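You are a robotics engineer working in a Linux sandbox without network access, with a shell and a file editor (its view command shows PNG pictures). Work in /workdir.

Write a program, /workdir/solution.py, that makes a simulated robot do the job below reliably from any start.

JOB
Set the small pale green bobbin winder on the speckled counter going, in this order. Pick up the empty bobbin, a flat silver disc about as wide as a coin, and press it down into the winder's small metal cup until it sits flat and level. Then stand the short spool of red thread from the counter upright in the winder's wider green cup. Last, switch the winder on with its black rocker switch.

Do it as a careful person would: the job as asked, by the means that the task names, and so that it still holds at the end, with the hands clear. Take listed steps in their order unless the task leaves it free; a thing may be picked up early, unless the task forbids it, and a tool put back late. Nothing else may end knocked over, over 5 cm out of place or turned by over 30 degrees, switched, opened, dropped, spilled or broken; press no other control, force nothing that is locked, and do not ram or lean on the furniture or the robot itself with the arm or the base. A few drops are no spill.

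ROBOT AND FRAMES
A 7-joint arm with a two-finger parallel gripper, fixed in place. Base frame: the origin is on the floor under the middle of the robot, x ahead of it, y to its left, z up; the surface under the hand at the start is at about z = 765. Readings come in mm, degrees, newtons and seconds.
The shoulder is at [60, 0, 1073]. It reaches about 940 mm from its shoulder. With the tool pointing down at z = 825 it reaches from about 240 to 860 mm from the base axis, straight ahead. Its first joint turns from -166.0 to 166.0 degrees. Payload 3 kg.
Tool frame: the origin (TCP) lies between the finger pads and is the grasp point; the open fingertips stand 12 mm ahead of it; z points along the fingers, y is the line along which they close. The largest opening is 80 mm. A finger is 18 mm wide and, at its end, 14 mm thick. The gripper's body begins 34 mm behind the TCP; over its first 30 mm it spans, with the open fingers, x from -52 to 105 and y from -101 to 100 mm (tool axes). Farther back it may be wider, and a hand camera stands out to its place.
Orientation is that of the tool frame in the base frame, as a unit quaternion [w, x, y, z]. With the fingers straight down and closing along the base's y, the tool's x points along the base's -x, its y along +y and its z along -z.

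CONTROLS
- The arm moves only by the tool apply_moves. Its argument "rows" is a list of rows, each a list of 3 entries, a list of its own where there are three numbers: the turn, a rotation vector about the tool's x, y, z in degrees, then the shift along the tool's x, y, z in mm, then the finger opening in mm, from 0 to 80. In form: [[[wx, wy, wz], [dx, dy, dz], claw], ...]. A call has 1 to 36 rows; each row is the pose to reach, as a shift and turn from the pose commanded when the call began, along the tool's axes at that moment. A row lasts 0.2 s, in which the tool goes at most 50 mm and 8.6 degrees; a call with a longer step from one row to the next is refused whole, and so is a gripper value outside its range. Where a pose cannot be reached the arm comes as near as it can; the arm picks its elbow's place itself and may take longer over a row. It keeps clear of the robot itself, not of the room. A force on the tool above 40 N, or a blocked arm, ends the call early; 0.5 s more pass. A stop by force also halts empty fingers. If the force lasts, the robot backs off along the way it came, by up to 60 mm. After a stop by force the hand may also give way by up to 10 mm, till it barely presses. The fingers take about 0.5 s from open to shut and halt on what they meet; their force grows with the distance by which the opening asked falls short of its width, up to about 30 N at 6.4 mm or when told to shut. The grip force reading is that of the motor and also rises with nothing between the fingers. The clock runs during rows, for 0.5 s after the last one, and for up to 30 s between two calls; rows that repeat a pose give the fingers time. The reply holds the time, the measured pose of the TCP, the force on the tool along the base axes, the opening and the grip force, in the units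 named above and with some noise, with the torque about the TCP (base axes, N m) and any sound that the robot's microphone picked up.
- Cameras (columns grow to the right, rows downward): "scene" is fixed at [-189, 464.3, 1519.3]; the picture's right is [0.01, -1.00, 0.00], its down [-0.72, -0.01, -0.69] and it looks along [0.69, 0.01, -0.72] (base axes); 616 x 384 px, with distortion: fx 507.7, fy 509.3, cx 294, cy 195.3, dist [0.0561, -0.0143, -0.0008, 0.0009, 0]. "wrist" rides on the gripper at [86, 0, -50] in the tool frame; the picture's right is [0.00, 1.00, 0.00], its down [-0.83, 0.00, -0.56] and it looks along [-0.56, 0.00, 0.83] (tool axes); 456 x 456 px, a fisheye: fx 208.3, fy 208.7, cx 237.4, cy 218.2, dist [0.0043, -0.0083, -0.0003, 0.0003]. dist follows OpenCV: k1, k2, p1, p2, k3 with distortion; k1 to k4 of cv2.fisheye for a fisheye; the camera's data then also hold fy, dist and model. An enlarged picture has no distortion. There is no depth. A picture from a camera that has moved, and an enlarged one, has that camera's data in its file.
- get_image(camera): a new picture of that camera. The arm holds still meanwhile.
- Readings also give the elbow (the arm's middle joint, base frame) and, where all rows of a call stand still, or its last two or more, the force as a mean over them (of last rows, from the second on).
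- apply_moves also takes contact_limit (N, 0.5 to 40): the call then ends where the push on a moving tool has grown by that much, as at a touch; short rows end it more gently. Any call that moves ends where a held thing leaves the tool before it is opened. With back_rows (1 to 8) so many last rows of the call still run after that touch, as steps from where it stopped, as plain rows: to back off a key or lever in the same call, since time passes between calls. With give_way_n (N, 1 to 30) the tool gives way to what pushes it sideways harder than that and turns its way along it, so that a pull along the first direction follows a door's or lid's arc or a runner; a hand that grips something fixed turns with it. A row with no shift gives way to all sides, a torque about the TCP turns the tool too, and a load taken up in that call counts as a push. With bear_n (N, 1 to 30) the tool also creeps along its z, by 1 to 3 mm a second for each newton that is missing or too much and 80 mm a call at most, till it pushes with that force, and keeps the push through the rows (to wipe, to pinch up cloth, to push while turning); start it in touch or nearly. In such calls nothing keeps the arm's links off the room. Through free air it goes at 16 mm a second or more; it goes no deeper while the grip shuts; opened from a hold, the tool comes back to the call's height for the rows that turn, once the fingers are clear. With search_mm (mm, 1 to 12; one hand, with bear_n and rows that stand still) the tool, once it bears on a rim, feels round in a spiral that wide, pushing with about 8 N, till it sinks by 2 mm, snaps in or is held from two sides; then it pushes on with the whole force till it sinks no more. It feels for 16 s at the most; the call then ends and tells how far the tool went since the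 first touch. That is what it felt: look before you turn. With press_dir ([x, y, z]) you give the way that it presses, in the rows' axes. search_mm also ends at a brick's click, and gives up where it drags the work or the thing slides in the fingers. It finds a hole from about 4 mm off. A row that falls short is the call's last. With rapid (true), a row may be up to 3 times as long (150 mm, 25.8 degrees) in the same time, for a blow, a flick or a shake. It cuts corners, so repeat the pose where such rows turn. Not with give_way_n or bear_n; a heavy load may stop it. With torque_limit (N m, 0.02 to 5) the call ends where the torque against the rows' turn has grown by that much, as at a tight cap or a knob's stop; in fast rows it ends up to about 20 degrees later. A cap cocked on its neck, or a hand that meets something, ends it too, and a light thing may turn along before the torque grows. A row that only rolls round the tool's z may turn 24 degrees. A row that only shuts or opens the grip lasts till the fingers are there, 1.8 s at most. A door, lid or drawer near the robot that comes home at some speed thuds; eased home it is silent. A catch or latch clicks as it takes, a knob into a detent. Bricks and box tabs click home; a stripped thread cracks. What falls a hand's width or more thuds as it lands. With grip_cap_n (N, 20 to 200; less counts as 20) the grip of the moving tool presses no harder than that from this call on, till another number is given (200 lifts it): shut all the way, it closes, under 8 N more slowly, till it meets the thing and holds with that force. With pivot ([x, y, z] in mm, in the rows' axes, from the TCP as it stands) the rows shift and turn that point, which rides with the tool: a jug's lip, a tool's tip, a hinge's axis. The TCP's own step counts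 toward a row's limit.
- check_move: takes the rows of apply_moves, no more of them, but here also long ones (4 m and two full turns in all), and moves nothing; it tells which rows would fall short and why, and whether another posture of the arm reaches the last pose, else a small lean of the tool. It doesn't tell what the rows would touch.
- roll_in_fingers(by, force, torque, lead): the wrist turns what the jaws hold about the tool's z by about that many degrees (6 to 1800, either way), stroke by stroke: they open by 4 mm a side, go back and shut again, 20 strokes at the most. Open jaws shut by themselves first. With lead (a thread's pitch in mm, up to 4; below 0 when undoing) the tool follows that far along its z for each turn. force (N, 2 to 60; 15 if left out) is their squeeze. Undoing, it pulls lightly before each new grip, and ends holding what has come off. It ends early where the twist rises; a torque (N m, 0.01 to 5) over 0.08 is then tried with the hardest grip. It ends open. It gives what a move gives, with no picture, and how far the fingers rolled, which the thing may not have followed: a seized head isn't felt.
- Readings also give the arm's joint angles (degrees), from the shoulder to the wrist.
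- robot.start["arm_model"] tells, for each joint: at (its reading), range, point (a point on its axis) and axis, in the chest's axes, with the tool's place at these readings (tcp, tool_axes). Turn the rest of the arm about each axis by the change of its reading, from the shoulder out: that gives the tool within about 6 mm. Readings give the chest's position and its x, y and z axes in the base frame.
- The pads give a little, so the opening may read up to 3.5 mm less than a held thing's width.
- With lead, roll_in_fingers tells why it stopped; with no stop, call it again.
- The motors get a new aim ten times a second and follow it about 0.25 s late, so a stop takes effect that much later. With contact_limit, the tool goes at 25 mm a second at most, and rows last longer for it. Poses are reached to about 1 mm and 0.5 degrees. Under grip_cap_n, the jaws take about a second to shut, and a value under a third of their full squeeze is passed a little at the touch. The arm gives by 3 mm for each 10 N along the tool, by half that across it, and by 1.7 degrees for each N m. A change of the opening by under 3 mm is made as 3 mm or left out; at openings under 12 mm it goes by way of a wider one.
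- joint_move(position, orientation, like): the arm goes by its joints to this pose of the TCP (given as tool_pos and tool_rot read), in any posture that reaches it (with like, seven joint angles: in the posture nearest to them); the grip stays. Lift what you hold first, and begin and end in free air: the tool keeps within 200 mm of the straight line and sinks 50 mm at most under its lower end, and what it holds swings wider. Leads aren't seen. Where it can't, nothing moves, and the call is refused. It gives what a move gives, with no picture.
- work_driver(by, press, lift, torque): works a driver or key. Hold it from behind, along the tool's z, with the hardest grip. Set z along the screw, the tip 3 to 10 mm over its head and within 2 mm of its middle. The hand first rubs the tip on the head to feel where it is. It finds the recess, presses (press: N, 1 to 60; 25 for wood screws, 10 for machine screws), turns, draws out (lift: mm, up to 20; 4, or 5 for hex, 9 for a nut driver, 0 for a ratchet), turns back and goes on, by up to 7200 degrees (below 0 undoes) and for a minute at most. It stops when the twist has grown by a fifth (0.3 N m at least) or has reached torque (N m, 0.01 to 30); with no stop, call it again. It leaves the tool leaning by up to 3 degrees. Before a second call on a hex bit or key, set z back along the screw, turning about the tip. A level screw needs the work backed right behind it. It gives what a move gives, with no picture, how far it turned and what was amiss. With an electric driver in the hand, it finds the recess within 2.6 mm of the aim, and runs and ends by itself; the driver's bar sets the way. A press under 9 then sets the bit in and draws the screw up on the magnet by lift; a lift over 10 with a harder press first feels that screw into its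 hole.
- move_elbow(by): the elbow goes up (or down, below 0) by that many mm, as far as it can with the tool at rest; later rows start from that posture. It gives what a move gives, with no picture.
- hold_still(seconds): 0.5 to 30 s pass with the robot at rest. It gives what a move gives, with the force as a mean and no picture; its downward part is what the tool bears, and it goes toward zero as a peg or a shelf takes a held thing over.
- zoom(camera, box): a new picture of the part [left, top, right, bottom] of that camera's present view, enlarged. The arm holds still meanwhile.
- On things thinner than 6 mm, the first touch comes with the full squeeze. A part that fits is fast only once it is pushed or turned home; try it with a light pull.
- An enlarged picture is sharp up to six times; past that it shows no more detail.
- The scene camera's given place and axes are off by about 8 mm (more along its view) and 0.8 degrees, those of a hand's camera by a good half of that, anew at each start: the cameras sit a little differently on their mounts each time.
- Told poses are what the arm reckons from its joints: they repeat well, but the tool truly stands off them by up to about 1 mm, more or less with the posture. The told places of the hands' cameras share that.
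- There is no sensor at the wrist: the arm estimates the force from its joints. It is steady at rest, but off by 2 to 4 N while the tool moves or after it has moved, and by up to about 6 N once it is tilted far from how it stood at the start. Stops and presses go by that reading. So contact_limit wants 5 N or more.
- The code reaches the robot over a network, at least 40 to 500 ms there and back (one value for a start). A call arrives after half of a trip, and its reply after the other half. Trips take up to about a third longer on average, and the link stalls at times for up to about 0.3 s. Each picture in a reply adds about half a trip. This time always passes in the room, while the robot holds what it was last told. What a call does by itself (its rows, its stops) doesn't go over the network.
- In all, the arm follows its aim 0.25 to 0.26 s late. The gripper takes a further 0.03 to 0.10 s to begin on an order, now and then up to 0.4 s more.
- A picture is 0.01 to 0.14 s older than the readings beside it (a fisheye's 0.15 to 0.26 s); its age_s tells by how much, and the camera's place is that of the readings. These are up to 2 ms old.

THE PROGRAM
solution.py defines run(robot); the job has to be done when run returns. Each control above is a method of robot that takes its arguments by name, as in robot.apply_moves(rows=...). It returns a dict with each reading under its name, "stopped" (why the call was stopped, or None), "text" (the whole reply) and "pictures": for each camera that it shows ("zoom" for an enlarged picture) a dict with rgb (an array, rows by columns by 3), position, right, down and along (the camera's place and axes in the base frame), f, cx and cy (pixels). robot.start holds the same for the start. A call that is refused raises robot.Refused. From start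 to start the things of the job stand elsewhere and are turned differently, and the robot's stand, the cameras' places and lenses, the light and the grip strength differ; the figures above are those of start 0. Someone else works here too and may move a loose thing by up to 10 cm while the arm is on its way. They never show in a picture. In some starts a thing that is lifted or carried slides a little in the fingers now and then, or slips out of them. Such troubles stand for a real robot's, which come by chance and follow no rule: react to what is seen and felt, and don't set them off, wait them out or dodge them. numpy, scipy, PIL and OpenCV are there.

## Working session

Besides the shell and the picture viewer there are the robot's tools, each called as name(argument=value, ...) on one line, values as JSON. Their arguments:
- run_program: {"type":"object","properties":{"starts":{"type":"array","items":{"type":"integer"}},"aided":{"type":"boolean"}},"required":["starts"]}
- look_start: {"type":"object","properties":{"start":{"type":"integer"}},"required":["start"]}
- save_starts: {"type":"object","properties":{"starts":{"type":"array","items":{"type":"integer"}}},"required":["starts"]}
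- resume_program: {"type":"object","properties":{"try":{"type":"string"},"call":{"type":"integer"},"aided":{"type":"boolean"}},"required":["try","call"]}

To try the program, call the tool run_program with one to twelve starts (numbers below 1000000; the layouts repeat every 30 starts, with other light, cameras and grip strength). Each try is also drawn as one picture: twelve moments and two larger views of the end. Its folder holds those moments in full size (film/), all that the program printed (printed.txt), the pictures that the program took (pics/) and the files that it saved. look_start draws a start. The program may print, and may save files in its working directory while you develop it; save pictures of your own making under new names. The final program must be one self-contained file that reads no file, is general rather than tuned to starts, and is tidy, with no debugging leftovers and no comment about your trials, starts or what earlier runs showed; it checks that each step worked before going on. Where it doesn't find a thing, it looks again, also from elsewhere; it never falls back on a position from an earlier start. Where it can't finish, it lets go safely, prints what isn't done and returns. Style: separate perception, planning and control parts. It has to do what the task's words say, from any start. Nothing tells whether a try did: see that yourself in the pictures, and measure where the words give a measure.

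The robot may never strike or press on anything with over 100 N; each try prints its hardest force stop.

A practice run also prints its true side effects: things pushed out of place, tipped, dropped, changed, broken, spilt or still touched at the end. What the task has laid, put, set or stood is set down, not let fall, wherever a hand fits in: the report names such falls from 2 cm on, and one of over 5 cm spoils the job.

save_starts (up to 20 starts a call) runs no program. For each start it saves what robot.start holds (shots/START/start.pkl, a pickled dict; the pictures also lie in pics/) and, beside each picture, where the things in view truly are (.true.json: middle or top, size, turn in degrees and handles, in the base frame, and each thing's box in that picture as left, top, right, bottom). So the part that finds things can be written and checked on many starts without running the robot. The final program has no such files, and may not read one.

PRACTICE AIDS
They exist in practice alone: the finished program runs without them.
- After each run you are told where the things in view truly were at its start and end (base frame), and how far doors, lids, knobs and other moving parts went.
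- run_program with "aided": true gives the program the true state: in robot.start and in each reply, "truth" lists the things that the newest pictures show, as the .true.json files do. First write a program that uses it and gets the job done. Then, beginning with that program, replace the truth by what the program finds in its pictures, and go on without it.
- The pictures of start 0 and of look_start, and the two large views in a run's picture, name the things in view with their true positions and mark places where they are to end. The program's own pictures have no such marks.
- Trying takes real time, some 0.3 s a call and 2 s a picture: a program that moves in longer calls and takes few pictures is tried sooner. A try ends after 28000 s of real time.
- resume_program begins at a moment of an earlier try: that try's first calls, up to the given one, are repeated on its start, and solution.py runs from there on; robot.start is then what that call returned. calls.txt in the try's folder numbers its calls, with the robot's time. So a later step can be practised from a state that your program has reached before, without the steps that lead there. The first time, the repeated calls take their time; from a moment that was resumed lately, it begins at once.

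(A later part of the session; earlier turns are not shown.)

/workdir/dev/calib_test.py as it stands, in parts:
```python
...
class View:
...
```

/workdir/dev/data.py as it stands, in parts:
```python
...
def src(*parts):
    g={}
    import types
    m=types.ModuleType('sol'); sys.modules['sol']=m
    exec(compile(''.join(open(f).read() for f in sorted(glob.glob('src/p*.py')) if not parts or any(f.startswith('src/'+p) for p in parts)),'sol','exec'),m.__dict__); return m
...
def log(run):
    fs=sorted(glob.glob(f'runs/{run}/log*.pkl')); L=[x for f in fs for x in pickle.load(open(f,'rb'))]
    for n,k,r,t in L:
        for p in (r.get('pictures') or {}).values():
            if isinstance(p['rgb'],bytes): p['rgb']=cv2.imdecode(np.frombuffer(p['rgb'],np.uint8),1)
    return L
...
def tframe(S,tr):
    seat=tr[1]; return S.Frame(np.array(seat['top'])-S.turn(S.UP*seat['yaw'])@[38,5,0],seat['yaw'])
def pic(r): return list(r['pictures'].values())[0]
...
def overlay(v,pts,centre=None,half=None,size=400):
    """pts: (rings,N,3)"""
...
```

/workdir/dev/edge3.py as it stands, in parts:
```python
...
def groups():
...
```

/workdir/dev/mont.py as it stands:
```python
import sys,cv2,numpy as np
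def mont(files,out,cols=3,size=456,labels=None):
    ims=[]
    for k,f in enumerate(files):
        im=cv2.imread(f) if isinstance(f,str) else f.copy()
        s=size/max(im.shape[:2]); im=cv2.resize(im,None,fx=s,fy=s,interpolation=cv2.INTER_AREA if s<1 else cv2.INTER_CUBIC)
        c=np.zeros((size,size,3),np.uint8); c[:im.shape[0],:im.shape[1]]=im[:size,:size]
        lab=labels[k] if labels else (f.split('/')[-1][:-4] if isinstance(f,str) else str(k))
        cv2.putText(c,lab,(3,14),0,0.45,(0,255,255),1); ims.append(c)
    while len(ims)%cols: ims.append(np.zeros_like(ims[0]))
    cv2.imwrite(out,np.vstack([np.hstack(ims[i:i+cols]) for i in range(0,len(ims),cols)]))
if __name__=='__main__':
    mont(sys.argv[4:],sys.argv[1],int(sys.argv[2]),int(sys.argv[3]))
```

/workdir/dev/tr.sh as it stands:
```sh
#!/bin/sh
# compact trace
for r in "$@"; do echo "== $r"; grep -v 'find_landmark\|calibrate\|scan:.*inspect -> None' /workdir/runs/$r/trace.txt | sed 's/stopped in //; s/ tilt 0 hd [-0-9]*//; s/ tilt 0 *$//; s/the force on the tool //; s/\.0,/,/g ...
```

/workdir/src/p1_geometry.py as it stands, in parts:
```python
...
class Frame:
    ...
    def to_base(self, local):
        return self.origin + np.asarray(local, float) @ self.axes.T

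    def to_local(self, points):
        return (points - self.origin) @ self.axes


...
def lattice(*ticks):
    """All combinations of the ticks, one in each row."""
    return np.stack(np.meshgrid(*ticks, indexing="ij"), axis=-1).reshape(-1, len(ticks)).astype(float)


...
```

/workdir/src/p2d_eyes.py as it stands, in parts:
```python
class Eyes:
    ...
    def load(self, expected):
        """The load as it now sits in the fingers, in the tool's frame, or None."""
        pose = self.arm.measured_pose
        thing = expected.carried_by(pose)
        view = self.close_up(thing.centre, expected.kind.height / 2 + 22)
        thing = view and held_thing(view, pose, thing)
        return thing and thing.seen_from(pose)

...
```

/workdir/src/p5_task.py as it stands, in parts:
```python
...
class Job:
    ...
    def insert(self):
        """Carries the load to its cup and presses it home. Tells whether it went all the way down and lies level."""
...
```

```bash
cd /workdir && sh dev/tr.sh 047_start75 047_start78
```

```text
== 047_start75
 1.0 #3 survey.rough_winder -> frame [24.2, -4.9, 0] -2.2 
 16.4 #15 survey.exact_winder -> frame [0.2, -1.8, 0] 0.2 
 16.4 SCENARIO b45
 19.7 #17 look_into_cup:bobbin.inspect -> None 
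 22.1 #28 scan:bobbin.inspect -> bobbin [154.8, -288.3, 5.9] TRUE [154.7, -287, 6]
 22.1 #28 .scan -> bobbin [154.8, -288.3, 5.9] TRUE [154.7, -287, 6]
 22.1 grasp -> plan [156, -285.1, 20] cost 25 yaw 430 pitch 45 top 270
 27.3 #31 pick_up.inspect -> bobbin [155, -289.2, 5.9] TRUE [154.7, -287, 6]
 32.9 #35 .load -> load[-12.8, 1, 9.2] lean -1.2 at [155.9, -289.5, 24.3] TRUE [155.4, -287.7, 26]
 39.9 #38 stop: row 5: changed by as much as [5.9, -145.9, 14.4] w 18.7 []
 39.9 #38 touch dz -1.5 xy err [ 0.3 -0.8] joints [ 13. 55. 48. 110. -15. 36. -94.]
 39.9 PUT
 42.4 #41 let_go.inspect -> None 
 42.4 #49 let_go.scan -> None 
 47.4 #51 look_into_cup:bobbin.inspect -> None 
 50.3 #62 scan:bobbin.inspect -> bobbin [6.4, -145.1, 5.9] TRUE [5.5, -143.5, 6] tilt 180 
 50.3 #62 load:bobbin.scan -> bobbin [6.4, -145.1, 5.9] TRUE [5.5, -143.5, 6] tilt 180 
 50.3 grasp -> plan [6.4, -143.6, 19.6] cost 2 yaw 450 pitch 20 top 270
 55.9 #65 pick_up.inspect -> bobbin [6.1, -145.2, 5.9] TRUE [5.5, -143.5, 6] tilt 180 
 60.5 GRIP w 19.6
 61.4 #69 insert.load -> load[-5.5, 1.1, 13.1] lean 0.2 at [7.6, -145.6, 25.3] TRUE [7.6, -144.2, 26] tilt 180 
 61.4 #69 insert.insertion -> plan [37.1, 3.8, 66.1] cost 1 yaw 450 pitch 20 top 86 
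 63.9 #70 stop: row 7: the held thing left the tool; the commanded [37.6, -59.7, 87.3] w 0.0 []
 63.9 #70 load:bobbin.insert -> False 
 66.5 #73 let_go.inspect -> None 
 66.5 #81 let_go.scan -> None 
 69.2 #83 look_into_cup:bobbin.inspect -> None 
 78.3 joint n3 (bobbin [51.2, -56.9, 7] tilt 3 hd -132 TRUE [51.4, -56.5, 6] tilt 0, 1.13)
 78.3 #91 load:bobbin.examine -> bobbin [51.2, -56.9, 7] tilt 3 hd -132 TRUE [51.4, -56.5, 6]
 78.3 grasp -> plan [51, -56.2, 19.3] cost 58 yaw 460 pitch 10 top 100
 78.3 #91 pick_up.elbow_swing -> None 
 91.9 GRIP w 19.3
 92.9 #98 insert.load -> load[-7, 0.4, 6] lean -2.8 at [52.6, -62.3, 32.4] TRUE [51.4, -56.5, 26]
 92.9 #98 insert.insertion -> plan [37.7, 8.7, 59.2] cost 2 yaw 450 pitch 13 top 79 
 95.7 #100 insert.cup -> [34.5, 2.6, 50] 
 95.7 #101 insert.load -> load[-6, 0.9, 15.1] lean 2.9 at [38.9, -56.5, 63.3] TRUE [38.7, -53.7, 66] tilt 3 
 95.7 #101 insert.insertion -> plan [33.6, 5.9, 67.7] cost 0 yaw 450 pitch 10 top 88 
 97.3 #103 insert.cup -> [34.1, 2.6, 50] 
 97.3 #104 insert.load -> load[-5.8, 0.9, 15.4] lean -0.8 at [34.8, -59.6, 71.8] TRUE [34.5, -56.5, 74]
 99.5 #106 insert.load -> load[-6.1, 0.6, 14.9] lean -1.4 at [33.5, 1.8, 72.1] TRUE [33.8, 5, 75]
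105.0 #110 touch dz -2.4 xy err [-0.2 -0. ] joints [ 29. 57. 40. 83. -48. 47. -141.]
106.4 #112 bobbin_is_level.bobbin_in_cup -> bobbin [34.5, 6.1, 52] tilt 1 hd -57 TRUE [34.5, 5.7, 52]
106.4 #112 insert.bobbin_is_level -> True 
106.4 #112 load:bobbin.insert -> True 
109.2 #115 let_go.inspect -> bobbin [34.6, 5.2, 51.9] TRUE [34.5, 5.7, 52]
109.2 grasp -> plan [169, -386, 31] cost 3 yaw 350 pitch 20 top 121
113.2 #118 pick_up.inspect -> red spool [166.5, -385.4, 21] TRUE [167.4, -384.6, 21]
118.0 GRIP w 27.7
119.0 #122 insert.load -> load[-5.4, -0, 9.6] lean 0.1 at [166.5, -385.8, 39.7] TRUE [167.4, -386, 41]
119.0 #122 insert.insertion -> plan [-39.5, 9.1, 74.9] cost 7 yaw 470 pitch 20 top 106 
120.8 #123 stop: row 6: the held thing left the tool; the commanded [121.7, -302.5, 79.1] w 0.0 []
120.8 #123 load:spool.insert -> False 
123.5 #127 let_go.inspect -> red spool [138.2, -330.8, 21] TRUE [139.1, -329.5, 21]
123.5 grasp -> plan [139, -329.4, 31] cost 1 yaw 420 pitch 20 top 137
126.4 #130 pick_up.inspect -> red spool [138.9, -331.5, 21] TRUE [139.1, -329.5, 21]
131.2 GRIP w 26.6
132.2 #134 insert.load -> load[-6, 1.2, 9.2] lean -0.5 at [139.5, -333.1, 40.2] TRUE [139.8, -331.6, 41]
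132.2 #134 insert.insertion -> plan [-41.1, 8.9, 74.8] cost 6 yaw 480 pitch 20 top 106 
140.0 #136 insert.cup -> [-39, 11, 58] 
140.0 #137 insert.load -> load[-6.7, 0.5, 9.1] lean 0.2 at [-8.5, -47.4, 94.6] TRUE [-9.4, -45.2, 96] tilt 1 
141.9 #139 insert.load -> load[-6.8, 0.9, 9] lean 0.3 at [-39, 10.5, 94.3] TRUE [-39.8, 12.1, 96]
148.3 #143 stop: row 13: changed by as much as [-41.8, 13.6, 73.3] w 26.5 []
148.3 #143 touch dz -1.5 xy err [-0.3 0.7] joints [ 29. 62. 45. 83. -54. 36. -164.]
149.7 #144 load:spool.insert -> True 
152.2 #147 let_go.inspect -> red spool [-40.4, 12, 64] TRUE [-40.5, 12.8, 64]
153.9 #149 look_into_cup:bobbin.inspect -> bobbin [33.6, 3.2, 51.9] TRUE [34.5, 5.7, 52]
153.9 #150 look_into_cup:spool.inspect -> red spool [-39.8, 10.5, 64] TRUE [-40.5, 12.8, 64]
153.9 #150 .count_seated -> 2 
155.7 GRIP w 0.0
155.7 #151 switch_on.switch_press -> plan [-3.9, -27.6, 66.4] cost 2 yaw 450 pitch 20 top 150 
159.2 #153 stop: row 7: changed by as much as [-4.5, -28, 64.9] w 0.0 ['heard: click']
159.2 #153 touch dz 1.5 xy err [-0.7 0.1] joints [ 32. 50. 34. 96. -59. 32. -125.]
162.1 #156 switch_on.lamp -> False 
162.1 #156 switch_on.switch_press -> plan [-3.9, -27.6, 66.4] cost 2 yaw 450 pitch 20 top 150 
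166.7 #158 stop: row 10: changed by as much as [-5.6, -27.2, 65.1] w 0.0 []
166.7 #158 touch dz 4.9 xy err [-0.9 1.4] joints [ 32. 50. 34. 96. -59. 32. -124.]
169.6 #161 switch_on.lamp -> False 
169.6 #161 switch_on.switch_press -> plan [-3.9, -27.6, 66.4] cost 2 yaw 450 pitch 20 top 150 
174.5 #163 touch dz 9.6 xy err [0. 0.] joints [ 33. 50. 33. 96. -59. 31. -124.]
177.5 #166 switch_on.lamp -> False 
== 047_start78
 1.1 #4 survey.rough_winder -> frame [-9.6, -3.7, 0] 3.8 
 22.6 #17 survey.exact_winder -> frame [0.6, 0.8, 0] 0.2 
 22.6 SCENARIO edge_wall
 22.6 #18 look_into_cup:bobbin.inspect -> None 
 27.3 #29 scan:bobbin.inspect -> bobbin [136.8, -94.6, 5.9] TRUE [136.3, -94.7, 6]
 27.3 #29 .scan -> bobbin [136.8, -94.6, 5.9] TRUE [136.3, -94.7, 6]
 27.3 grasp -> plan [140.2, -94.9, 20] cost 15 yaw 355 pitch 45 top 270
 37.1 #32 pick_up.inspect -> None 
 37.1 #40 pick_up.scan -> None 
 45.9 #42 look_into_cup:bobbin.inspect -> None 
 48.9 #53 scan:bobbin.inspect -> bobbin [39.3, -99.5, 5.9] TRUE [38.7, -100.4, 6]
 48.9 #53 .scan -> bobbin [39.3, -99.5, 5.9] TRUE [38.7, -100.4, 6]
 48.9 grasp -> plan [38.4, -96.2, 20] cost 12 yaw 465 pitch 45 top 270
 58.0 #56 pick_up.inspect -> bobbin [39.4, -99.2, 5.9] TRUE [38.7, -100.4, 6]
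 64.8 #60 .load -> load[-13.1, -0, 7.3] lean 0.0 at [39.9, -100.4, 25.8] TRUE [39.4, -101.1, 26] tilt 2 
 69.3 #61 stop: row 13: passed its limit at 4 [30.1, -58.4, 46.9] w 18.1 []
 70.7 #62 stop: row 3: passed its limit at 44 [29.6, -53.8, 41] w 17.8 []
 72.0 #63 stop: row 3: changed by as much as [29.5, -53.8, 41.7] w 17.8 []
 72.0 #63 touch dz 25.8 xy err [-0.1 0. ] joints [ 39. 72. 43. 55. -24. 85. -134.]
 72.0 PUT
 77.7 #67 look_into_cup:bobbin.inspect -> None 
 80.7 #78 scan:bobbin.inspect -> bobbin [-16.9, -95.9, 5.9] TRUE [-17.2, -96.8, 6] tilt 180 
 80.7 #78 load:bobbin.scan -> bobbin [-16.9, -95.9, 5.9] TRUE [-17.2, -96.8, 6] tilt 180 
 80.7 grasp -> plan [-16.7, -94.5, 19.6] cost 1 yaw 440 pitch 20 top 270
 89.9 #81 pick_up.inspect -> bobbin [-17.3, -95.7, 5.9] TRUE [-17.2, -96.8, 6] tilt 180 
 96.7 #85 insert.load -> load[-5.6, -0.4, 12.8] lean -0.4 at [-17.8, -96.2, 25.6] TRUE [-17.2, -96.8, 25] tilt 180 
 96.7 #85 insert.insertion -> plan [38.9, 6.9, 65.8] cost 1 yaw 450 pitch 20 top 86 
 99.7 #87 insert.cup -> [32.7, 14.3, 50] 
 99.7 #88 insert.load -> load[-5.7, -0.5, 12.7] lean -1.3 at [38.4, -57, 71.8] TRUE [38.7, -57.9, 72] tilt 180 
102.7 #90 insert.load -> load[-5.6, -0.1, 12.8] lean -1.9 at [33.5, 13.9, 71.2] TRUE [33.8, 13.5, 71] tilt 180 
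106.9 #92 stop: row 8: changed by as much as [32.6, 14.9, 66] w 19.3 []
106.9 #92 touch dz 0.2 xy err [-0.4 -0.2] joints [ 33. 59. 40. 82. -61. 40. -128.]
108.5 #94 bobbin_is_level.bobbin_in_cup -> bobbin [32.3, 13.8, 52.2] tilt 2 hd 88 TRUE [32.3, 13.5, 52] tilt 180 
108.5 #94 insert.bobbin_is_level -> True 
108.5 #94 load:bobbin.insert -> True 
112.0 #97 let_go.inspect -> bobbin [32.4, 13.8, 51.9] TRUE [32.3, 13.5, 52] tilt 180 
112.0 grasp -> plan [-25.4, -384.4, 31] cost 1 yaw 420 pitch 20 top 124
115.9 #100 pick_up.inspect -> red spool [-25.9, -384.3, 21] TRUE [-25.6, -385.3, 21]
123.0 #104 insert.load -> load[-4.3, -0.5, 10.6] lean 0.2 at [-27.1, -383.2, 40.7] TRUE [-27.1, -383.9, 40]
123.0 #104 insert.insertion -> plan [-40, 19.7, 75.4] cost 4 yaw 470 pitch 19 top 106 
128.5 #106 insert.cup -> [-39.2, 24.6, 58] 
128.5 #107 insert.load -> load[-4.8, -0.2, 10.8] lean -0.1 at [-18.3, -40.2, 94.3] TRUE [-18.6, -40.3, 94]
131.1 #109 insert.load -> load[-4.6, 0.1, 10.9] lean -0.1 at [-39.4, 24.1, 94.5] TRUE [-39.8, 23.4, 95] tilt 1 
136.1 #111 touch dz 0.1 xy err [0. 0.] joints [ 37. 66. 44. 72. -58. 43. -151.]
137.9 #112 load:spool.insert -> True 
140.8 #115 let_go.inspect -> red spool [-39.7, 24.6, 64] TRUE [-39.8, 23.4, 64]
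143.0 #117 look_into_cup:bobbin.inspect -> bobbin [32.4, 13.4, 51.9] TRUE [32.3, 13.5, 52] tilt 180 
143.0 #117 .count_seated -> 0 
143.0 #118 look_into_cup:bobbin.inspect -> bobbin [32.1, 13.6, 51.9] TRUE [32.3, 13.5, 52] tilt 180 
154.8 joint n4 (bobbin [32.6, 14.5, 53.3] tilt 1 hd 50 TRUE [32.3, 13.5, 52] tilt 180, 0.82)
154.8 #126 load:bobbin.examine -> bobbin [32.6, 14.5, 53.3] tilt 1 hd 50 TRUE [32.3, 13.5, 52] tilt 180 
154.8 grasp -> plan [32.6, 16, 66.8] cost 15 yaw 450 pitch 20 top 137
170.4 #132 set_down.set_down -> plan [21.3, -140.2, 19.8] cost 2 yaw 440 pitch 20 top 87 
173.3 #134 set_down.load -> load[-6.9, -0.2, 12.3] lean -1.8 at [21.1, -141.2, 26.7] TRUE [21, -142.1, 25] tilt 180 
178.5 #136 stop: row 12: changed by as much as [21.3, -139.4, 21.1] w 19.3 []
178.5 #136 touch dz 1.0 xy err [0.5 0.6] joints [ 36. 43. 31. 113. -74. 29. -92.]
181.7 #139 let_go.inspect -> bobbin [20.6, -141.9, 5.9] TRUE [20.3, -142.8, 6] tilt 180 
181.7 grasp -> plan [21.4, -140.5, 19.6] cost 0 yaw 420 pitch 20 top 79
184.1 #142 pick_up.inspect -> bobbin [20.5, -142, 5.9] TRUE [20.3, -142.8, 6] tilt 180 
191.0 #146 insert.load -> load[-6.7, -0.8, 12.3] lean 3.4 at [20.1, -141.3, 25] TRUE [20.3, -142.8, 25] tilt 180 
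191.0 #146 insert.insertion -> plan [34.6, 22.9, 65.5] cost 1 yaw 450 pitch 16 top 85 
194.0 #147 stop: row 6: the held thing left the tool; the commanded [34.5, -46.4, 85.3] w 0.0 []
194.0 #147 load:bobbin.insert -> False 
197.2 #150 let_go.inspect -> None 
197.2 #155 scan:bobbin.inspect -> bobbin [30.3, -77.2, 5.9] TRUE [30.2, -77.7, 6]
197.2 #155 let_go.scan -> bobbin [30.3, -77.2, 5.9] TRUE [30.2, -77.7, 6]
197.2 grasp -> plan [30.6, -75.7, 19.6] cost 1 yaw 440 pitch 20 top 143
202.6 #158 pick_up.inspect -> bobbin [31.1, -76.7, 5.9] TRUE [30.2, -77.7, 6]
209.6 #162 insert.load -> load[-6.1, -0.7, 12.5] lean -0.2 at [30.4, -77, 25.3] TRUE [30.2, -77.7, 25]
209.6 #162 insert.insertion -> plan [34.5, 21.3, 65.7] cost 1 yaw 450 pitch 20 top 86 
213.1 #164 insert.cup -> [33, 14.3, 50] 
213.1 #165 insert.load -> load[-6, -0, 13.5] lean 0.6 at [34.2, -42.4, 70.4] TRUE [34.5, -43.8, 70]
215.8 #167 insert.load -> load[-5.9, -0, 13.6] lean -0.2 at [32, 13.8, 71.7] TRUE [32.3, 12.1, 71]
220.0 #169 stop: row 8: changed by as much as [32.8, 15.5, 67.5] w 18.1 []
220.0 #169 touch dz 0.9 xy err [-0.1 0.4] joints [ 35. 57. 36. 83. -58. 38. -129.]
222.0 #171 bobbin_is_level.bobbin_in_cup -> bobbin [32.8, 14.3, 52.4] tilt 3 hd 135 TRUE [32.3, 13.5, 52]
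222.0 #171 insert.bobbin_is_level -> True 
222.0 #171 load:bobbin.insert -> True 
225.7 #174 let_go.inspect -> bobbin [32.5, 14.1, 51.9] TRUE [32.3, 13.5, 52]
225.7 grasp -> None
225.7 #174 pick_up.elbow_swing -> None (80s)
257.5 #176 look_into_cup:spool.inspect -> red spool [-39.7, 24.7, 64] TRUE [-39.8, 23.4, 64]
257.5 grasp -> plan [-39.7, 26.2, 74] cost 23 yaw 450 pitch 20 top 191
260.2 #179 pick_up.inspect -> red spool [-39.7, 24.4, 64] TRUE [-39.8, 23.4, 64]
267.1 #183 insert.load -> load[-4.7, -0.2, 8] lean 0.4 at [-40.6, 24.3, 84.3] TRUE [-40.5, 24.1, 84]
267.1 #183 insert.insertion -> plan [-40.4, 20.8, 73.1] cost 4 yaw 470 pitch 20 top 104 
270.2 #185 insert.cup -> [-39.1, 25, 58] 
270.2 #186 insert.load -> load[-4.4, 0.8, 7.7] lean -0.4 at [-18.7, -38.6, 94.6] TRUE [-18.6, -38.8, 95] tilt 1 
272.9 #188 insert.load -> load[-4, -0.4, 7.8] lean -0.3 at [-40.4, 24.6, 94.4] TRUE [-40.5, 24.1, 94] tilt 1 
280.3 #192 stop: row 13: changed by as much as [-39.4, 26.8, 73.1] w 27.9 []
280.3 #192 touch dz 0.4 xy err [0.2 0.7] joints [ 39. 65. 42. 72. -55. 42. -152.]
281.8 #193 load:spool.insert -> True 
284.8 #196 let_go.inspect -> red spool [-38.6, 25.2, 64] TRUE [-38.4, 24.8, 64]
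286.9 #198 look_into_cup:bobbin.inspect -> bobbin [33.5, 13.9, 51.9] TRUE [32.3, 13.5, 52]
286.9 #198 .count_seated -> 0 
286.9 #199 look_into_cup:bobbin.inspect -> bobbin [33.5, 13.6, 51.9] TRUE [32.3, 13.5, 52]
298.5 joint n4 (bobbin [32.5, 14.6, 53] TRUE [32.3, 13.5, 52] tilt 0, 0.92)
298.5 #207 load:bobbin.examine -> bobbin [32.5, 14.6, 53] TRUE [32.3, 13.5, 52]
298.5 grasp -> plan [33.8, 15.3, 66.6] cost 27 yaw 390 pitch 20 top 137
311.5 #212 set_down.set_down -> plan [21.5, -139.8, 19.4] cost 4 yaw 420 pitch 20 top 87 
314.5 #214 set_down.load -> load[-6.1, -0.9, 12.5] lean 0.3 at [20.2, -139.8, 25] TRUE [20.3, -141.4, 24]
319.7 #216 stop: row 12: changed by as much as [21.9, -138.9, 20.2] w 19.1 []
319.7 #216 touch dz 0.5 xy err [1. 0.3] joints [ 44. 41. 25. 111. -66. 34. -76.]
322.8 #219 let_go.inspect -> bobbin [20.3, -139.8, 5.9] TRUE [21, -140.7, 6]
322.8 grasp -> plan [20.6, -138.4, 19.6] cost 1 yaw 440 pitch 20 top 78
325.2 #222 pick_up.inspect -> bobbin [21, -140.4, 5.9] TRUE [21, -140.7, 6]
332.2 #226 insert.load -> load[-6.5, -0.4, 12.1] lean -0.0 at [20.5, -140.2, 26.1] TRUE [21, -140.7, 26]
332.2 #226 insert.insertion -> plan [34.4, 22.2, 65.5] cost 1 yaw 450 pitch 20 top 85 
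335.3 #228 insert.cup -> [32.8, 14.2, 50] 
335.3 #229 insert.load -> load[-6.6, -0.3, 12.1] lean 0.1 at [34.4, -40.6, 72.2] TRUE [34.5, -41, 72]
338.1 #231 insert.load -> load[-6.5, 0.3, 12.2] lean -0.4 at [32.9, 15.3, 71.8] TRUE [32.3, 14.9, 72]
344.7 #235 stop: row 8: changed by as much as [32.3, 16.8, 65.4] w 18.5 []
344.7 #235 touch dz -0.2 xy err [0.3 1.1] joints [ 36. 56. 34. 83. -56. 37. -130.]
346.3 #237 bobbin_is_level.bobbin_in_cup -> bobbin [32.2, 15.5, 52.4] tilt 3 hd 127 TRUE [31.6, 14.2, 52]
346.3 #237 insert.bobbin_is_level -> True 
346.3 #237 load:bobbin.insert -> True 
349.9 #240 let_go.inspect -> bobbin [31.8, 15.1, 51.9] TRUE [31.6, 14.2, 52]
349.9 grasp -> None
349.9 #240 pick_up.elbow_swing -> None (72s)
381.6 #242 look_into_cup:spool.inspect -> red spool [-38.9, 25.3, 64] TRUE [-38.4, 24.8, 64]
381.6 grasp -> plan [-38.4, 26.7, 74] cost 24 yaw 430 pitch 20 top 204
384.4 #245 pick_up.inspect -> red spool [-39, 25.3, 64] TRUE [-38.4, 24.8, 64]
391.1 #249 insert.load -> load[-5.7, -1, 8.1] lean 0.1 at [-40.3, 25.5, 84] TRUE [-39.8, 24.8, 84] tilt 1 
391.1 #249 insert.insertion -> plan [-40.2, 21.7, 73.6] cost 4 yaw 470 pitch 20 top 105 
394.4 #251 insert.cup -> [-39.3, 25, 58] 
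394.4 #252 insert.load -> load[-6, -0.3, 8.4] lean -0.1 at [-18.5, -37.5, 94.4] TRUE [-18.6, -37.4, 95]
397.1 #254 insert.load -> load[-5.9, -0.2, 8.3] lean 0.4 at [-40.1, 26.3, 94.5] TRUE [-40.5, 25.5, 95]
404.5 #258 stop: row 13: changed by as much as [-40.6, 27.2, 73.6] w 27.5 []
404.5 #258 touch dz -0.2 xy err [0.3 1.4] joints [ 40. 64. 40. 73. -54. 40. -152.]
406.1 #259 load:spool.insert -> True 
409.1 #262 let_go.inspect -> red spool [-39.4, 24.8, 64] TRUE [-39.8, 24.8, 64]
411.3 #264 look_into_cup:bobbin.inspect -> bobbin [33, 14.6, 51.9] TRUE [31.6, 14.2, 52]
411.3 #264 .count_seated -> 0 
```

```bash
cd /workdir && cat > /tmp/w.py <<'EOF'
import sys; sys.path.insert(0,'dev')
from data import *
S=src('p0','p1','p2'); run=sys.argv[1]; L=log(run); F=tframe(S,L[0][2]['truth']); last=None; ims=[]
for i,(n,k,r,t) in enumerate(L):
    for x in r.get('truth') or []:
        if x['name']=='bobbin winder spool holder':
            s=(x['top'],x['yaw'])
            if s!=last: print(i,n,t,s); last=s
    if n=='apply_moves' and int(sys.argv[2])<=i<=int(sys.argv[3]): print('  ',i,t,len(k['rows']),F.to_local(np.array(r['tool_pos'])).round(1),r['force'],r['gripper_width'],r['stopped'])
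    if n=='zoom' and (t.endswith('lamp') and len(ims)<4 or int(sys.argv[2])<=i<=int(sys.argv[3])): ims.append(pic(r)['rgb'][...,::-1])
cv2.imwrite('m0.png',np.hstack([cv2.resize(x,(300,300)) for x in ims[-6:]]))
EOF
python /tmp/w.py 047_start75 88 100
```

```text
0 start  ([400.0, 689.0, 808.0], -45.0)
   88 /load:bobbin/examine 9 [ 39.3 -60.5 100.3] [0.1, -1.1, -2.2] 34.9 None
   90 /load:bobbin/examine 9 [ 38.6 -60.4 100. ] [-1.1, -0.5, -0.8] 34.9 None
   92 /load:bobbin/pick_up 19 [ 47.5 -57.4  81.1] [0.7, -0.8, -2.3] 43.0 None
   93 /load:bobbin/pick_up 9 [ 51.5 -56.3  71.9] [1.1, -0.3, -2.4] 43.0 None
   95 /load:bobbin/pick_up 6 [ 50.9 -56.4  19.3] [0.4, -0.3, -0.4] 43.0 None
96 apply_moves /load:bobbin/pick_up ([399.0, 693.0, 808.0], -47.0)
   96 /load:bobbin/pick_up 3 [ 51.2 -56.4  19.4] [0.1, 0.0, -1.6] 19.3 None
97 apply_moves /load:bobbin/pick_up ([399.0, 694.0, 808.0], -47.0)
   97 /load:bobbin/pick_up 2 [ 51.2 -56.7  39.5] [-1.0, 0.8, -1.1] 19.3 None
99 apply_moves /load:bobbin/insert ([399.0, 694.0, 808.0], -48.0)
   99 /load:bobbin/insert 8 [ 38.  -54.   79.3] [-0.2, -0.2, -1.3] 19.3 None
```

View /workdir/m0.png

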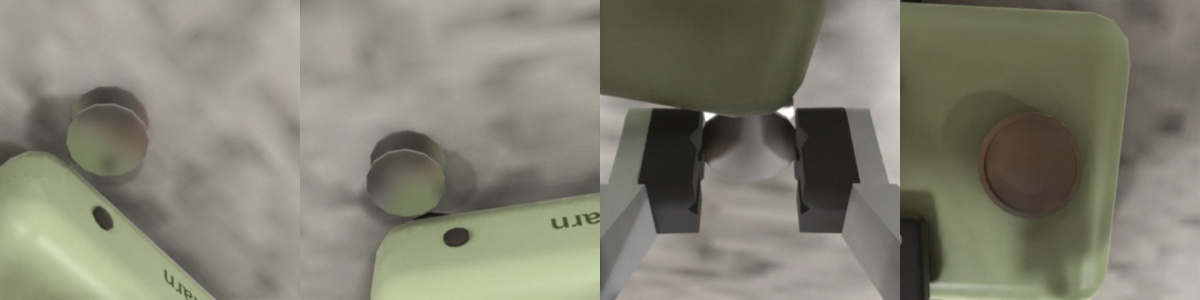

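```bash
cd /workdir && cat > /tmp/l.py <<'EOF'
import sys; sys.path.insert(0,'dev')
from data import *
S=src('p0','p1','p2'); ims=[]
for f in sorted(glob.glob('runs/04[2-7]*/mount.npy'))+sorted(glob.glob('runs/039*/mount.npy')):
    run=f.split('/')[1]; L=log(run); tr=L[0][2].get('truth')
    if not tr: continue
    F=tframe(S,tr)
    for i,(n,k,r,t) in enumerate(L):
        if n=='zoom' and t.endswith('lamp'):
            v=S.View(pic(r),np.load(f)); im=overlay(v,F.to_base(S.LAMP+S.lattice((-9,9),(0,),(-7,7))),size=260); cv2.putText(im,run,(2,12),0,0.42,(0,255,255),1); ims.append(im); break
ims=ims[:18]
while len(ims)%6: ims.append(0*ims[0])
cv2.imwrite('m0.png',np.vstack([np.hstack(ims[k:k+6]) for k in range(0,len(ims),6)]))
EOF
python /tmp/l.py; cat runs/0[34]*/trace.txt | grep -c "insert.cup"; python - <<'EOF'
import glob,re,numpy as np
dev=[]
for f in sorted(glob.glob('/workdir/runs/0[34]*/trace.txt')):
    fr=None;m=None
    for l in open(f):
        g=re.search(r'exact_winder -> frame \[([-\d.]+), ([-\d.]+), .*\] ([-\d.]+)',l)
        if g: fr=[float(x) for x in g.groups()]
        g=re.search(r'insert.cup -> \[([-\d.]+), ([-\d.]+), ([\d.]+)',l)
        if g and fr:
            x,y,z=map(float,g.groups()); c=np.array((38,5) if z<55 else (-35,10.)); a=np.radians(fr[2]); R=np.array([[np.cos(a),-np.sin(a)],[np.sin(a),np.cos(a)]])
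            d=np.array([x,y])-fr[:2]-R@c; fr[0]+=d[0]; fr[1]+=d[1]; dev.append((round(float(np.hypot(*d)),1),f.split('/')[-2]))
print(len(dev),np.percentile([d[0] for d in dev],[50,90,95]),sorted(dev)[-14:])
EOF
```

```text
145
127 [0.4  1.   3.77] [(1.0, '034_start23'), (1.0, '047_start72'), (1.1, '034_start132'), (1.5, '032_start130'), (2.6, '032_start132'), (2.7, '032_start132'), (3.7, '047_start75'), (3.8, '047_start75'), (5.6, '047_start78'), (5.7, '047_start78'), (6.0, '047_start78'), (6.1, '047_start78'), (6.2, '047_start78'), (10.2, '047_start78')]
```

View /workdir/m0.png

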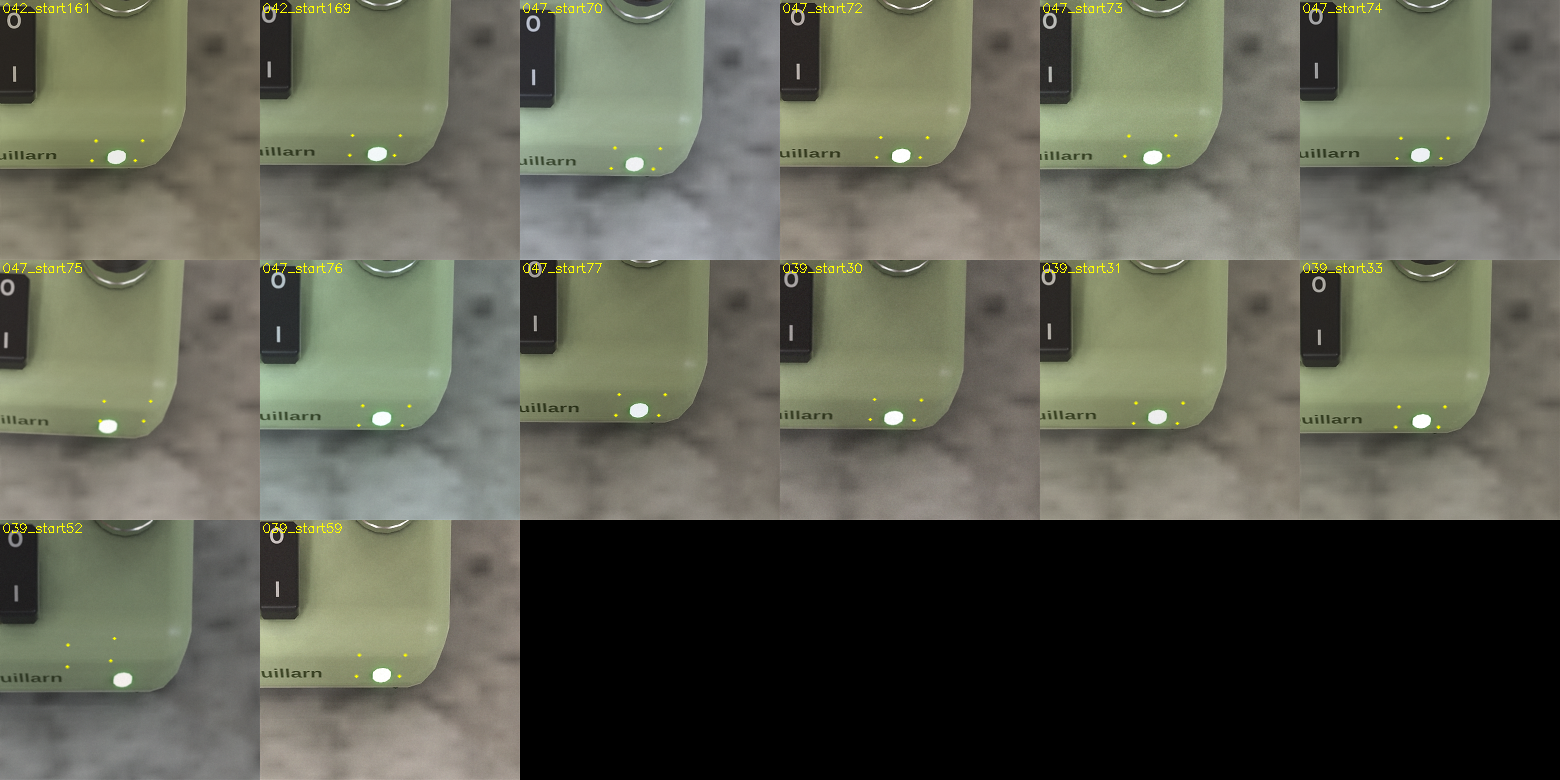

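```bash
cd /workdir && sh dev/tr.sh 047_start71 | head -34 | cut -c1-150; for r in 70 72 73 74 76 77; do sh dev/tr.sh 047_start$r | sed -n '1p;/PUT/,$p' | grep -v 'insert.load\|insert.cup\|insertion\|touch dz\|bobbin_in_cup\|changed by\|switch_on\|look_into_cup.*None' | awk '/load:spool.insert -> True/{exit} {print}' | cut -c1-150 | head -32; done
```

```text
== 047_start71
 1.0 #3 survey.rough_winder -> frame [-5.3, -2.5, 0] 3.4 
 19.3 #16 survey.exact_winder -> frame [-0.1, -0.5, 0] 0.0 
 19.3 SCENARIO edge_far
 21.4 #18 look_into_cup:bobbin.inspect -> None 
 23.9 #29 scan:bobbin.inspect -> bobbin [-84.9, -207.3, 5.9] TRUE [-85.7, -206.4, 6]
 23.9 #29 .scan -> bobbin [-84.9, -207.3, 5.9] TRUE [-85.7, -206.4, 6]
 23.9 grasp -> None
 23.9 #29 pick_up.elbow_swing -> [37.13, -2.69, 25, 137.62, -12.61, 43.26, -93.8] 
 33.7 grasp -> plan [-85.8, -204, 20] cost 12 yaw 465 pitch 45 top 209
 36.9 #35 pick_up.inspect -> None 
 36.9 #40 scan:bobbin.inspect -> bobbin [-53.8, -116, 5.9] TRUE [-53.9, -113.8, 6]
 36.9 #40 pick_up.scan -> bobbin [-53.8, -116, 5.9] TRUE [-53.9, -113.8, 6]
 36.9 grasp -> None
 36.9 #40 pick_up.elbow_swing -> None (3s)
 44.8 #42 look_into_cup:bobbin.inspect -> None 
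 47.2 #53 scan:bobbin.inspect -> bobbin [-53.3, -114, 5.9] TRUE [-53.9, -113.8, 6]
 47.2 #53 .scan -> bobbin [-53.3, -114, 5.9] TRUE [-53.9, -113.8, 6]
 47.2 grasp -> None
 47.2 #53 pick_up.elbow_swing -> None (4s)
 57.1 #55 look_into_cup:bobbin.inspect -> None 
 59.6 #66 scan:bobbin.inspect -> bobbin [-53, -114.1, 5.9] TRUE [-53.9, -113.8, 6]
 59.6 #66 .scan -> bobbin [-53, -114.1, 5.9] TRUE [-53.9, -113.8, 6]
 59.6 grasp -> None
 59.6 #66 pick_up.elbow_swing -> None (4s)
 69.4 #68 look_into_cup:bobbin.inspect -> None 
 71.9 #79 scan:bobbin.inspect -> bobbin [-53.2, -113.6, 5.9] TRUE [-53.9, -113.8, 6]
 71.9 #79 .scan -> bobbin [-53.2, -113.6, 5.9] TRUE [-53.9, -113.8, 6]
 71.9 grasp -> None
 71.9 #79 pick_up.elbow_swing -> None (4s)
 71.9 Traceback (most recent call last):
 File "solution.py", line 1899, in run
 try: _run(rec)
 ~~~~^^^^^
== 047_start70
 46.4 PUT
 55.8 #56 load:bobbin.scan -> None 
 67.2 #76 load:bobbin.scan -> None 
 77.2 #95 load:bobbin.scan -> None 
 86.8 #124 load:bobbin.scan -> None (3s)
100.9 #145 load:bobbin.scan -> None 
100.9 #145 load:bobbin.take_hints -> ([-32.6, -139.9, 10.9], [204.1, 6, 10.4], [148.4, 87.8, 9.8], [219.1, 45.9, 10.2], [-154.5, -191.2, 10.7]) (12s)
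134.1 joint n4 (bobbin [-35.9, -140.4, 11.2] tilt 90 hd 20 TRUE [-35.5, -140.7, 10] tilt 90, 0.84)
134.1 #153 load:bobbin.examine -> bobbin [-35.9, -140.4, 11.2] tilt 90 hd 20 TRUE [-35.5, -140.7, 10] tilt 90 
134.1 grasp -> plan [-35.9, -140.4, 17.5] cost 44 yaw 200 pitch -10 top 100
134.1 #153 pick_up.elbow_swing -> None 
146.8 #159 load:bobbin.insert -> False 
146.8 #159 set_down.set_down -> plan [-43.8, -155.4, 19.5] cost 23 yaw 300 pitch -20 top 40 
151.8 #161 set_down.load -> load[1.9, -0.6, 8.3] lean 101.4 at [-43.1, -153.8, 30.8] TRUE [-42.6, -154.8, 32] tilt 80 
159.9 #166 let_go.inspect -> None 
159.9 #173 scan:bobbin.inspect -> bobbin [33.3, -23.4, 48.9] TRUE [-43.3, -154.1, 10] tilt 90 
159.9 #173 let_go.scan -> bobbin [33.3, -23.4, 48.9] TRUE [-43.3, -154.1, 10] tilt 90 
159.9 grasp -> plan [34.2, -22.2, 62.6] cost 29 yaw 410 pitch 20 top 115
167.0 #176 pick_up.inspect -> None 
167.0 #182 pick_up.scan -> None 
179.4 joint n3 (bobbin [-43.2, -153.3, 11.1] tilt 90 hd 121 TRUE [-43.3, -154.1, 10] tilt 90, 0.81)
179.4 #190 load:bobbin.examine -> bobbin [-43.2, -153.3, 11.1] tilt 90 hd 121 TRUE [-43.3, -154.1, 10] tilt 90 
179.4 grasp -> plan [-43.2, -153.3, 17.3] cost 18 yaw 301 pitch -10 top 100
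188.3 #196 load:bobbin.insert -> False 
188.3 #196 set_down.set_down -> plan [-43.8, -155.4, 19.8] cost 17 yaw 300 pitch -15 top 40 
190.3 #198 set_down.load -> load[1.3, -1, 8.2] lean 107.9 at [-43, -153.6, 31.1] TRUE [-43.3, -154.1, 32] tilt 85 
198.8 #203 let_go.inspect -> None 
198.8 #209 scan:bobbin.inspect -> bobbin [32.1, -19.8, 48.9] TRUE [-43.3, -152.7, 10] tilt 90 
198.8 #209 let_go.scan -> bobbin [32.1, -19.8, 48.9] TRUE [-43.3, -152.7, 10] tilt 90 
198.8 grasp -> plan [33.1, -18.6, 62.6] cost 40 yaw 410 pitch 20 top 115
198.8 #209 pick_up.elbow_swing -> None 
== 047_start72
 55.0 PUT
 58.0 #50 let_go.inspect -> None 
 58.0 #55 scan:bobbin.inspect -> bobbin [5.2, -123.5, 5.9] TRUE [4.8, -123, 6]
 58.0 #55 let_go.scan -> bobbin [5.2, -123.5, 5.9] TRUE [4.8, -123, 6]
 58.0 grasp -> plan [5.9, -122.2, 19.6] cost 0 yaw 420 pitch 20 top 123
 62.6 #58 pick_up.inspect -> bobbin [3.8, -123.5, 5.9] TRUE [4.8, -123, 6]
 81.1 #71 insert.bobbin_is_level -> True 
 81.1 #71 load:bobbin.insert -> True 
 84.4 #74 let_go.inspect -> bobbin [37.2, 5.2, 51.9] TRUE [37.3, 5.7, 52]
 84.4 grasp -> plan [163.9, -104.7, 31.6] cost 36 yaw 360 pitch 40 top 124
 84.4 #74 pick_up.elbow_swing -> None 
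 89.2 #77 pick_up.inspect -> red spool [158.8, -107, 21] TRUE [160.3, -106, 21]
 96.9 #81 load:spool.insert -> False 
 96.9 #81 set_down.set_down -> plan [95.3, -121, 52.4] cost 20 yaw 340 pitch 45 top 72 
 99.5 #83 set_down.load -> load[-16.9, 1, 21.8] lean 1.8 at [97.7, -123, 43.7] TRUE [98.8, -122.3, 43] tilt 2 
 99.5 #83 set_down.set_down -> plan [25.4, -156.2, 48.8] cost 6 yaw 280 pitch 45 top 72 
103.2 #85 set_down.load -> load[-17.3, 0.7, 22.8] lean 0.0 at [24.8, -159.9, 39.1] TRUE [26, -159.8, 38]
110.7 #90 let_go.inspect -> red spool [23.5, -158.8, 21] TRUE [25.3, -159, 21]
110.7 grasp -> plan [24, -157.4, 31] cost 1 yaw 430 pitch 20 top 131
116.6 #93 pick_up.inspect -> red spool [24.4, -160, 21] TRUE [25.3, -159, 21]
== 047_start73
 52.4 PUT
 55.5 #42 let_go.inspect -> bobbin [39.7, 2.3, 51.9] TRUE [38.7, 2.9, 52]
 57.4 #44 look_into_cup:bobbin.inspect -> bobbin [40.3, 2.7, 51.9] TRUE [38.7, 2.9, 52]
 70.8 joint n4 (bobbin [39.1, 2.5, 52.5] tilt 2 hd 34 TRUE [38.7, 2.9, 52] tilt 0, 0.90)
 70.8 #52 load:bobbin.examine -> bobbin [39.1, 2.5, 52.5] tilt 2 hd 34 TRUE [38.7, 2.9, 52] tilt 0 (4s)
 70.8 grasp -> plan [40.2, 3.5, 65.8] cost 20 yaw 400 pitch 20 top 137
 85.2 #57 set_down.set_down -> plan [26.9, -156.8, 18.9] cost 6 yaw 440 pitch 20 top 86 
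 88.1 #59 set_down.load -> load[-5.8, 0.7, 11.6] lean 0.8 at [28.1, -158.7, 25.4] TRUE [27.4, -158.3, 25] tilt 1 
 96.3 #64 let_go.inspect -> bobbin [27.9, -159.6, 5.9] TRUE [26.7, -157.6, 6]
 96.3 grasp -> plan [28.4, -158.2, 19.6] cost 0 yaw 430 pitch 20 top 77
 98.4 #67 pick_up.inspect -> bobbin [27.6, -159.1, 5.9] TRUE [26.7, -157.6, 6]
116.8 #80 insert.bobbin_is_level -> True 
116.8 #80 load:bobbin.insert -> True 
120.4 #83 let_go.inspect -> bobbin [39.9, 3.3, 51.9] TRUE [38.7, 4.3, 52]
120.4 grasp -> plan [-149, -357.3, 31] cost 0 yaw 420 pitch 20 top 124
124.2 #86 pick_up.inspect -> red spool [-148.3, -360.9, 21] TRUE [-148.7, -359.9, 21]
== 047_start74
 45.1 PUT
 47.7 #42 let_go.inspect -> None 
 47.7 #48 scan:bobbin.inspect -> bobbin [21.3, -35.8, 48.9] TRUE [-7.3, -146.3, 10] tilt 90 
 47.7 #48 let_go.scan -> bobbin [21.3, -35.8, 48.9] TRUE [-7.3, -146.3, 10] tilt 90 
 47.7 grasp -> plan [22.8, -35.5, 62.6] cost 31 yaw 370 pitch 20 top 115
 47.7 #48 pick_up.elbow_swing -> None 
 53.6 #51 pick_up.inspect -> None 
 53.6 #56 pick_up.scan -> None 
 61.9 #70 load:bobbin.scan -> None 
 72.9 #85 load:bobbin.scan -> None 
 82.0 #105 load:bobbin.scan -> None 
 91.8 #126 load:bobbin.scan -> None 
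103.2 #147 load:bobbin.scan -> None 
103.2 #147 load:bobbin.take_hints -> ([-7.4, -147.4, 10.7], [-1, -28.4, 52.8], [41, -45.6, 10.3], [-115.8, -308.4, 10.2], [120.3, -216.3, 8.2]) (12s)
135.8 joint n4 (bobbin [-7.9, -147, 10.5] tilt 89 hd 21 TRUE [-7.3, -146.3, 10] tilt 90, 0.86)
135.8 #155 load:bobbin.examine -> bobbin [-7.9, -147, 10.5] tilt 89 hd 21 TRUE [-7.3, -146.3, 10] tilt 90 
135.8 grasp -> plan [-7.9, -147, 16.7] cost 15 yaw 405 pitch 10 top 100
147.5 GRIP w 21.2
148.6 #160 set_down.set_down -> plan [-9.5, -155.8, 16.7] cost 2 yaw 440 pitch 10 top 37 
157.9 #166 let_go.inspect -> None 
157.9 #174 let_go.scan -> None 
172.7 joint n4 (bobbin [-9.4, -154.9, 11.3] tilt 88 hd -124 TRUE [-9.4, -154.1, 10] tilt 90, 0.93)
172.7 #184 load:bobbin.examine -> bobbin [-9.4, -154.9, 11.3] tilt 88 hd -124 TRUE [-9.4, -154.1, 10] tilt 90 
172.7 grasp -> plan [-9.4, -154.9, 15.9] cost 35 yaw 236 pitch 0 top 100
172.7 #184 pick_up.elbow_swing -> None 
181.0 GRIP w 18.4
182.0 #190 load:bobbin.insert -> False 
182.0 #190 set_down.set_down -> plan [-9.5, -155.8, 15.6] cost 63 yaw 260 pitch 40 top 36 
184.8 #192 set_down.load -> load[-1, 1, 4.2] lean -53.0 at [-11.3, -158, 31.3] TRUE [-10.1, -159, 30] tilt 130 
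192.3 #197 let_go.inspect -> bobbin [-9.7, -151.1, 5.9] TRUE [-10.8, -158.3, 11] tilt 130 
192.3 grasp -> plan [-9.4, -149.6, 19.6] cost 2 yaw 440 pitch 20 top 75
== 047_start76
 49.6 PUT
 52.7 #42 let_go.inspect -> None 
 52.7 #47 scan:bobbin.inspect -> bobbin [20.7, -32.2, 48.9] TRUE [-3, -156.2, 10] tilt 90 
 52.7 #47 let_go.scan -> bobbin [20.7, -32.2, 48.9] TRUE [-3, -156.2, 10] tilt 90 
 52.7 grasp -> plan [22.2, -31.9, 62.6] cost 33 yaw 370 pitch 20 top 115
 52.7 #47 pick_up.elbow_swing -> None 
 58.8 #50 pick_up.inspect -> None 
 58.8 #56 pick_up.scan -> None 
 68.6 #70 load:bobbin.scan -> None 
 81.6 #85 load:bobbin.scan -> None 
 91.6 #104 load:bobbin.scan -> None 
103.0 #125 load:bobbin.scan -> None 
116.7 #146 load:bobbin.scan -> None 
116.7 #146 load:bobbin.take_hints -> ([-4, -155.8, 10.9], [0.1, -26.8, 53.8], [-2.5, 79.2, 10.3], [202.6, 5, 9.8], [41.1, -44.6, 12]) (10s)
148.1 joint n4 (bobbin [-4, -155.7, 10.6] tilt 90 hd 21 TRUE [-3, -156.2, 10] tilt 90, 0.75)
148.1 #154 load:bobbin.examine -> bobbin [-4, -155.7, 10.6] tilt 90 hd 21 TRUE [-3, -156.2, 10] tilt 90 
148.1 grasp -> plan [-4, -155.7, 16.9] cost 0 yaw 290 pitch 10 top 100
157.3 GRIP w 10.8
158.4 #159 set_down.set_down -> plan [-10, -154.9, 16.2] cost 1 yaw 280 pitch 30 top 37 
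167.8 #165 let_go.inspect -> None 
167.8 #173 let_go.scan -> None 
188.8 joint n4 (bobbin [-9.5, -161.1, 10.7] tilt 90 hd 10 TRUE [-8, -161.2, 10] tilt 90, 0.77)
188.8 #184 load:bobbin.examine -> bobbin [-9.5, -161.1, 10.7] tilt 90 hd 10 TRUE [-8, -161.2, 10] tilt 90 
188.8 grasp -> plan [-9.5, -161.1, 17.1] cost 30 yaw 370 pitch -10 top 100
199.8 GRIP w 18.4
201.0 #190 load:bobbin.insert -> False 
201.0 #190 set_down.set_down -> plan [-10, -154.9, 14.8] cost 53 yaw 400 pitch 45 top 37 
204.5 #192 set_down.load -> load[1.3, -0.3, 6.6] lean -33.8 at [-6.3, -151.3, 30.6] TRUE [-5.1, -151.3, 31] tilt 35 
212.5 #197 let_go.inspect -> bobbin [-11.6, -157.1, 5.9] TRUE [-10.8, -156.9, 6]
212.5 grasp -> plan [-11.3, -155.6, 19.6] cost 1 yaw 440 pitch 20 top 73
215.3 #200 pick_up.inspect -> bobbin [-11.2, -156.5, 5.9] TRUE [-10.8, -156.9, 6]
== 047_start77
101.2 PUT
104.4 #68 let_go.inspect -> red spool [-4.1, -138, 13.6] tilt 90 hd 25 TRUE [-3.7, -137.1, 13] tilt 90 
108.9 #70 look_into_cup:bobbin.inspect -> bobbin [36.9, 6.3, 51.9] TRUE [36.6, 6.4, 52]
120.4 joint n4 (bobbin [36.4, 6.1, 53.1] tilt 1 hd -119 TRUE [36.6, 6.4, 52] tilt 0, 0.96)
120.4 #78 load:bobbin.examine -> bobbin [36.4, 6.1, 53.1] tilt 1 hd -119 TRUE [36.6, 6.4, 52]
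120.4 grasp -> plan [36.1, 7.5, 66.6] cost 21 yaw 460 pitch 20 top 137
135.7 GRIP w 19.3
136.9 #84 set_down.set_down -> plan [-44.9, -260.7, 19.5] cost 4 yaw 420 pitch 20 top 88 
141.1 #86 set_down.load -> load[-7, 0.6, 11.4] lean -2.9 at [-46.1, -263.1, 24.1] TRUE [-46.1, -263, 23] tilt 1 
149.1 #91 let_go.inspect -> bobbin [-46.1, -263, 5.9] TRUE [-46.1, -261.6, 6]
149.1 grasp -> plan [-45.4, -261.7, 19.6] cost 0 yaw 420 pitch 20 top 78
151.2 #94 pick_up.inspect -> bobbin [-46.6, -262.9, 5.9] TRUE [-46.1, -261.6, 6]
157.2 GRIP w 19.2
173.3 #108 insert.bobbin_is_level -> True 
173.3 #108 load:bobbin.insert -> True 
177.1 #111 let_go.inspect -> bobbin [37.7, 5.5, 51.9] TRUE [38, 6.4, 52]
177.1 grasp -> plan [-4.1, -138, 16.3] cost 109 yaw 385 pitch 10 top 124
177.1 #111 pick_up.elbow_swing -> None 
180.9 #114 pick_up.inspect -> red spool [-4.1, -138, 13.6] tilt 90 hd 25 TRUE [-3.7, -137.1, 13] tilt 90 
187.1 GRIP w 25.9
188.3 #118 load:spool.insert -> False 
188.3 #118 set_down.set_down -> plan [-9.9, -156, 14.1] cost 4 yaw 440 pitch 10 top 36 
192.0 #120 set_down.load -> load[0.2, 0.4, -0.2] lean -91.9 at [-9, -156, 32.1] TRUE [-9.4, -155.5, 31] tilt 91 
199.9 #125 let_go.inspect -> red spool [-8.4, -156.6, 13.6] tilt 90 hd 80 TRUE [-8, -155.5, 13] tilt 90 
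199.9 grasp -> plan [-6.7, -146.7, 17.7] cost 47 yaw 260 pitch 40 top 73
199.9 #125 pick_up.elbow_swing -> None 
208.0 #129 pick_up.inspect -> red spool [-9.4, -156, 13.6] tilt 90 hd 81 TRUE [-8, -155.5, 13] tilt 90 
214.2 GRIP w 25.9
215.3 #133 load:spool.insert -> False 
215.3 #133 set_down.set_down -> plan [-9.9, -156, 35.9] cost 32 yaw 220 pitch -30 top 56 
219.2 #135 set_down.load -> load[6, -0.2, 8.1] lean 24.1 at [-10.2, -157.2, 45.3] TRUE [-8.7, -156.2, 45] tilt 19 
```

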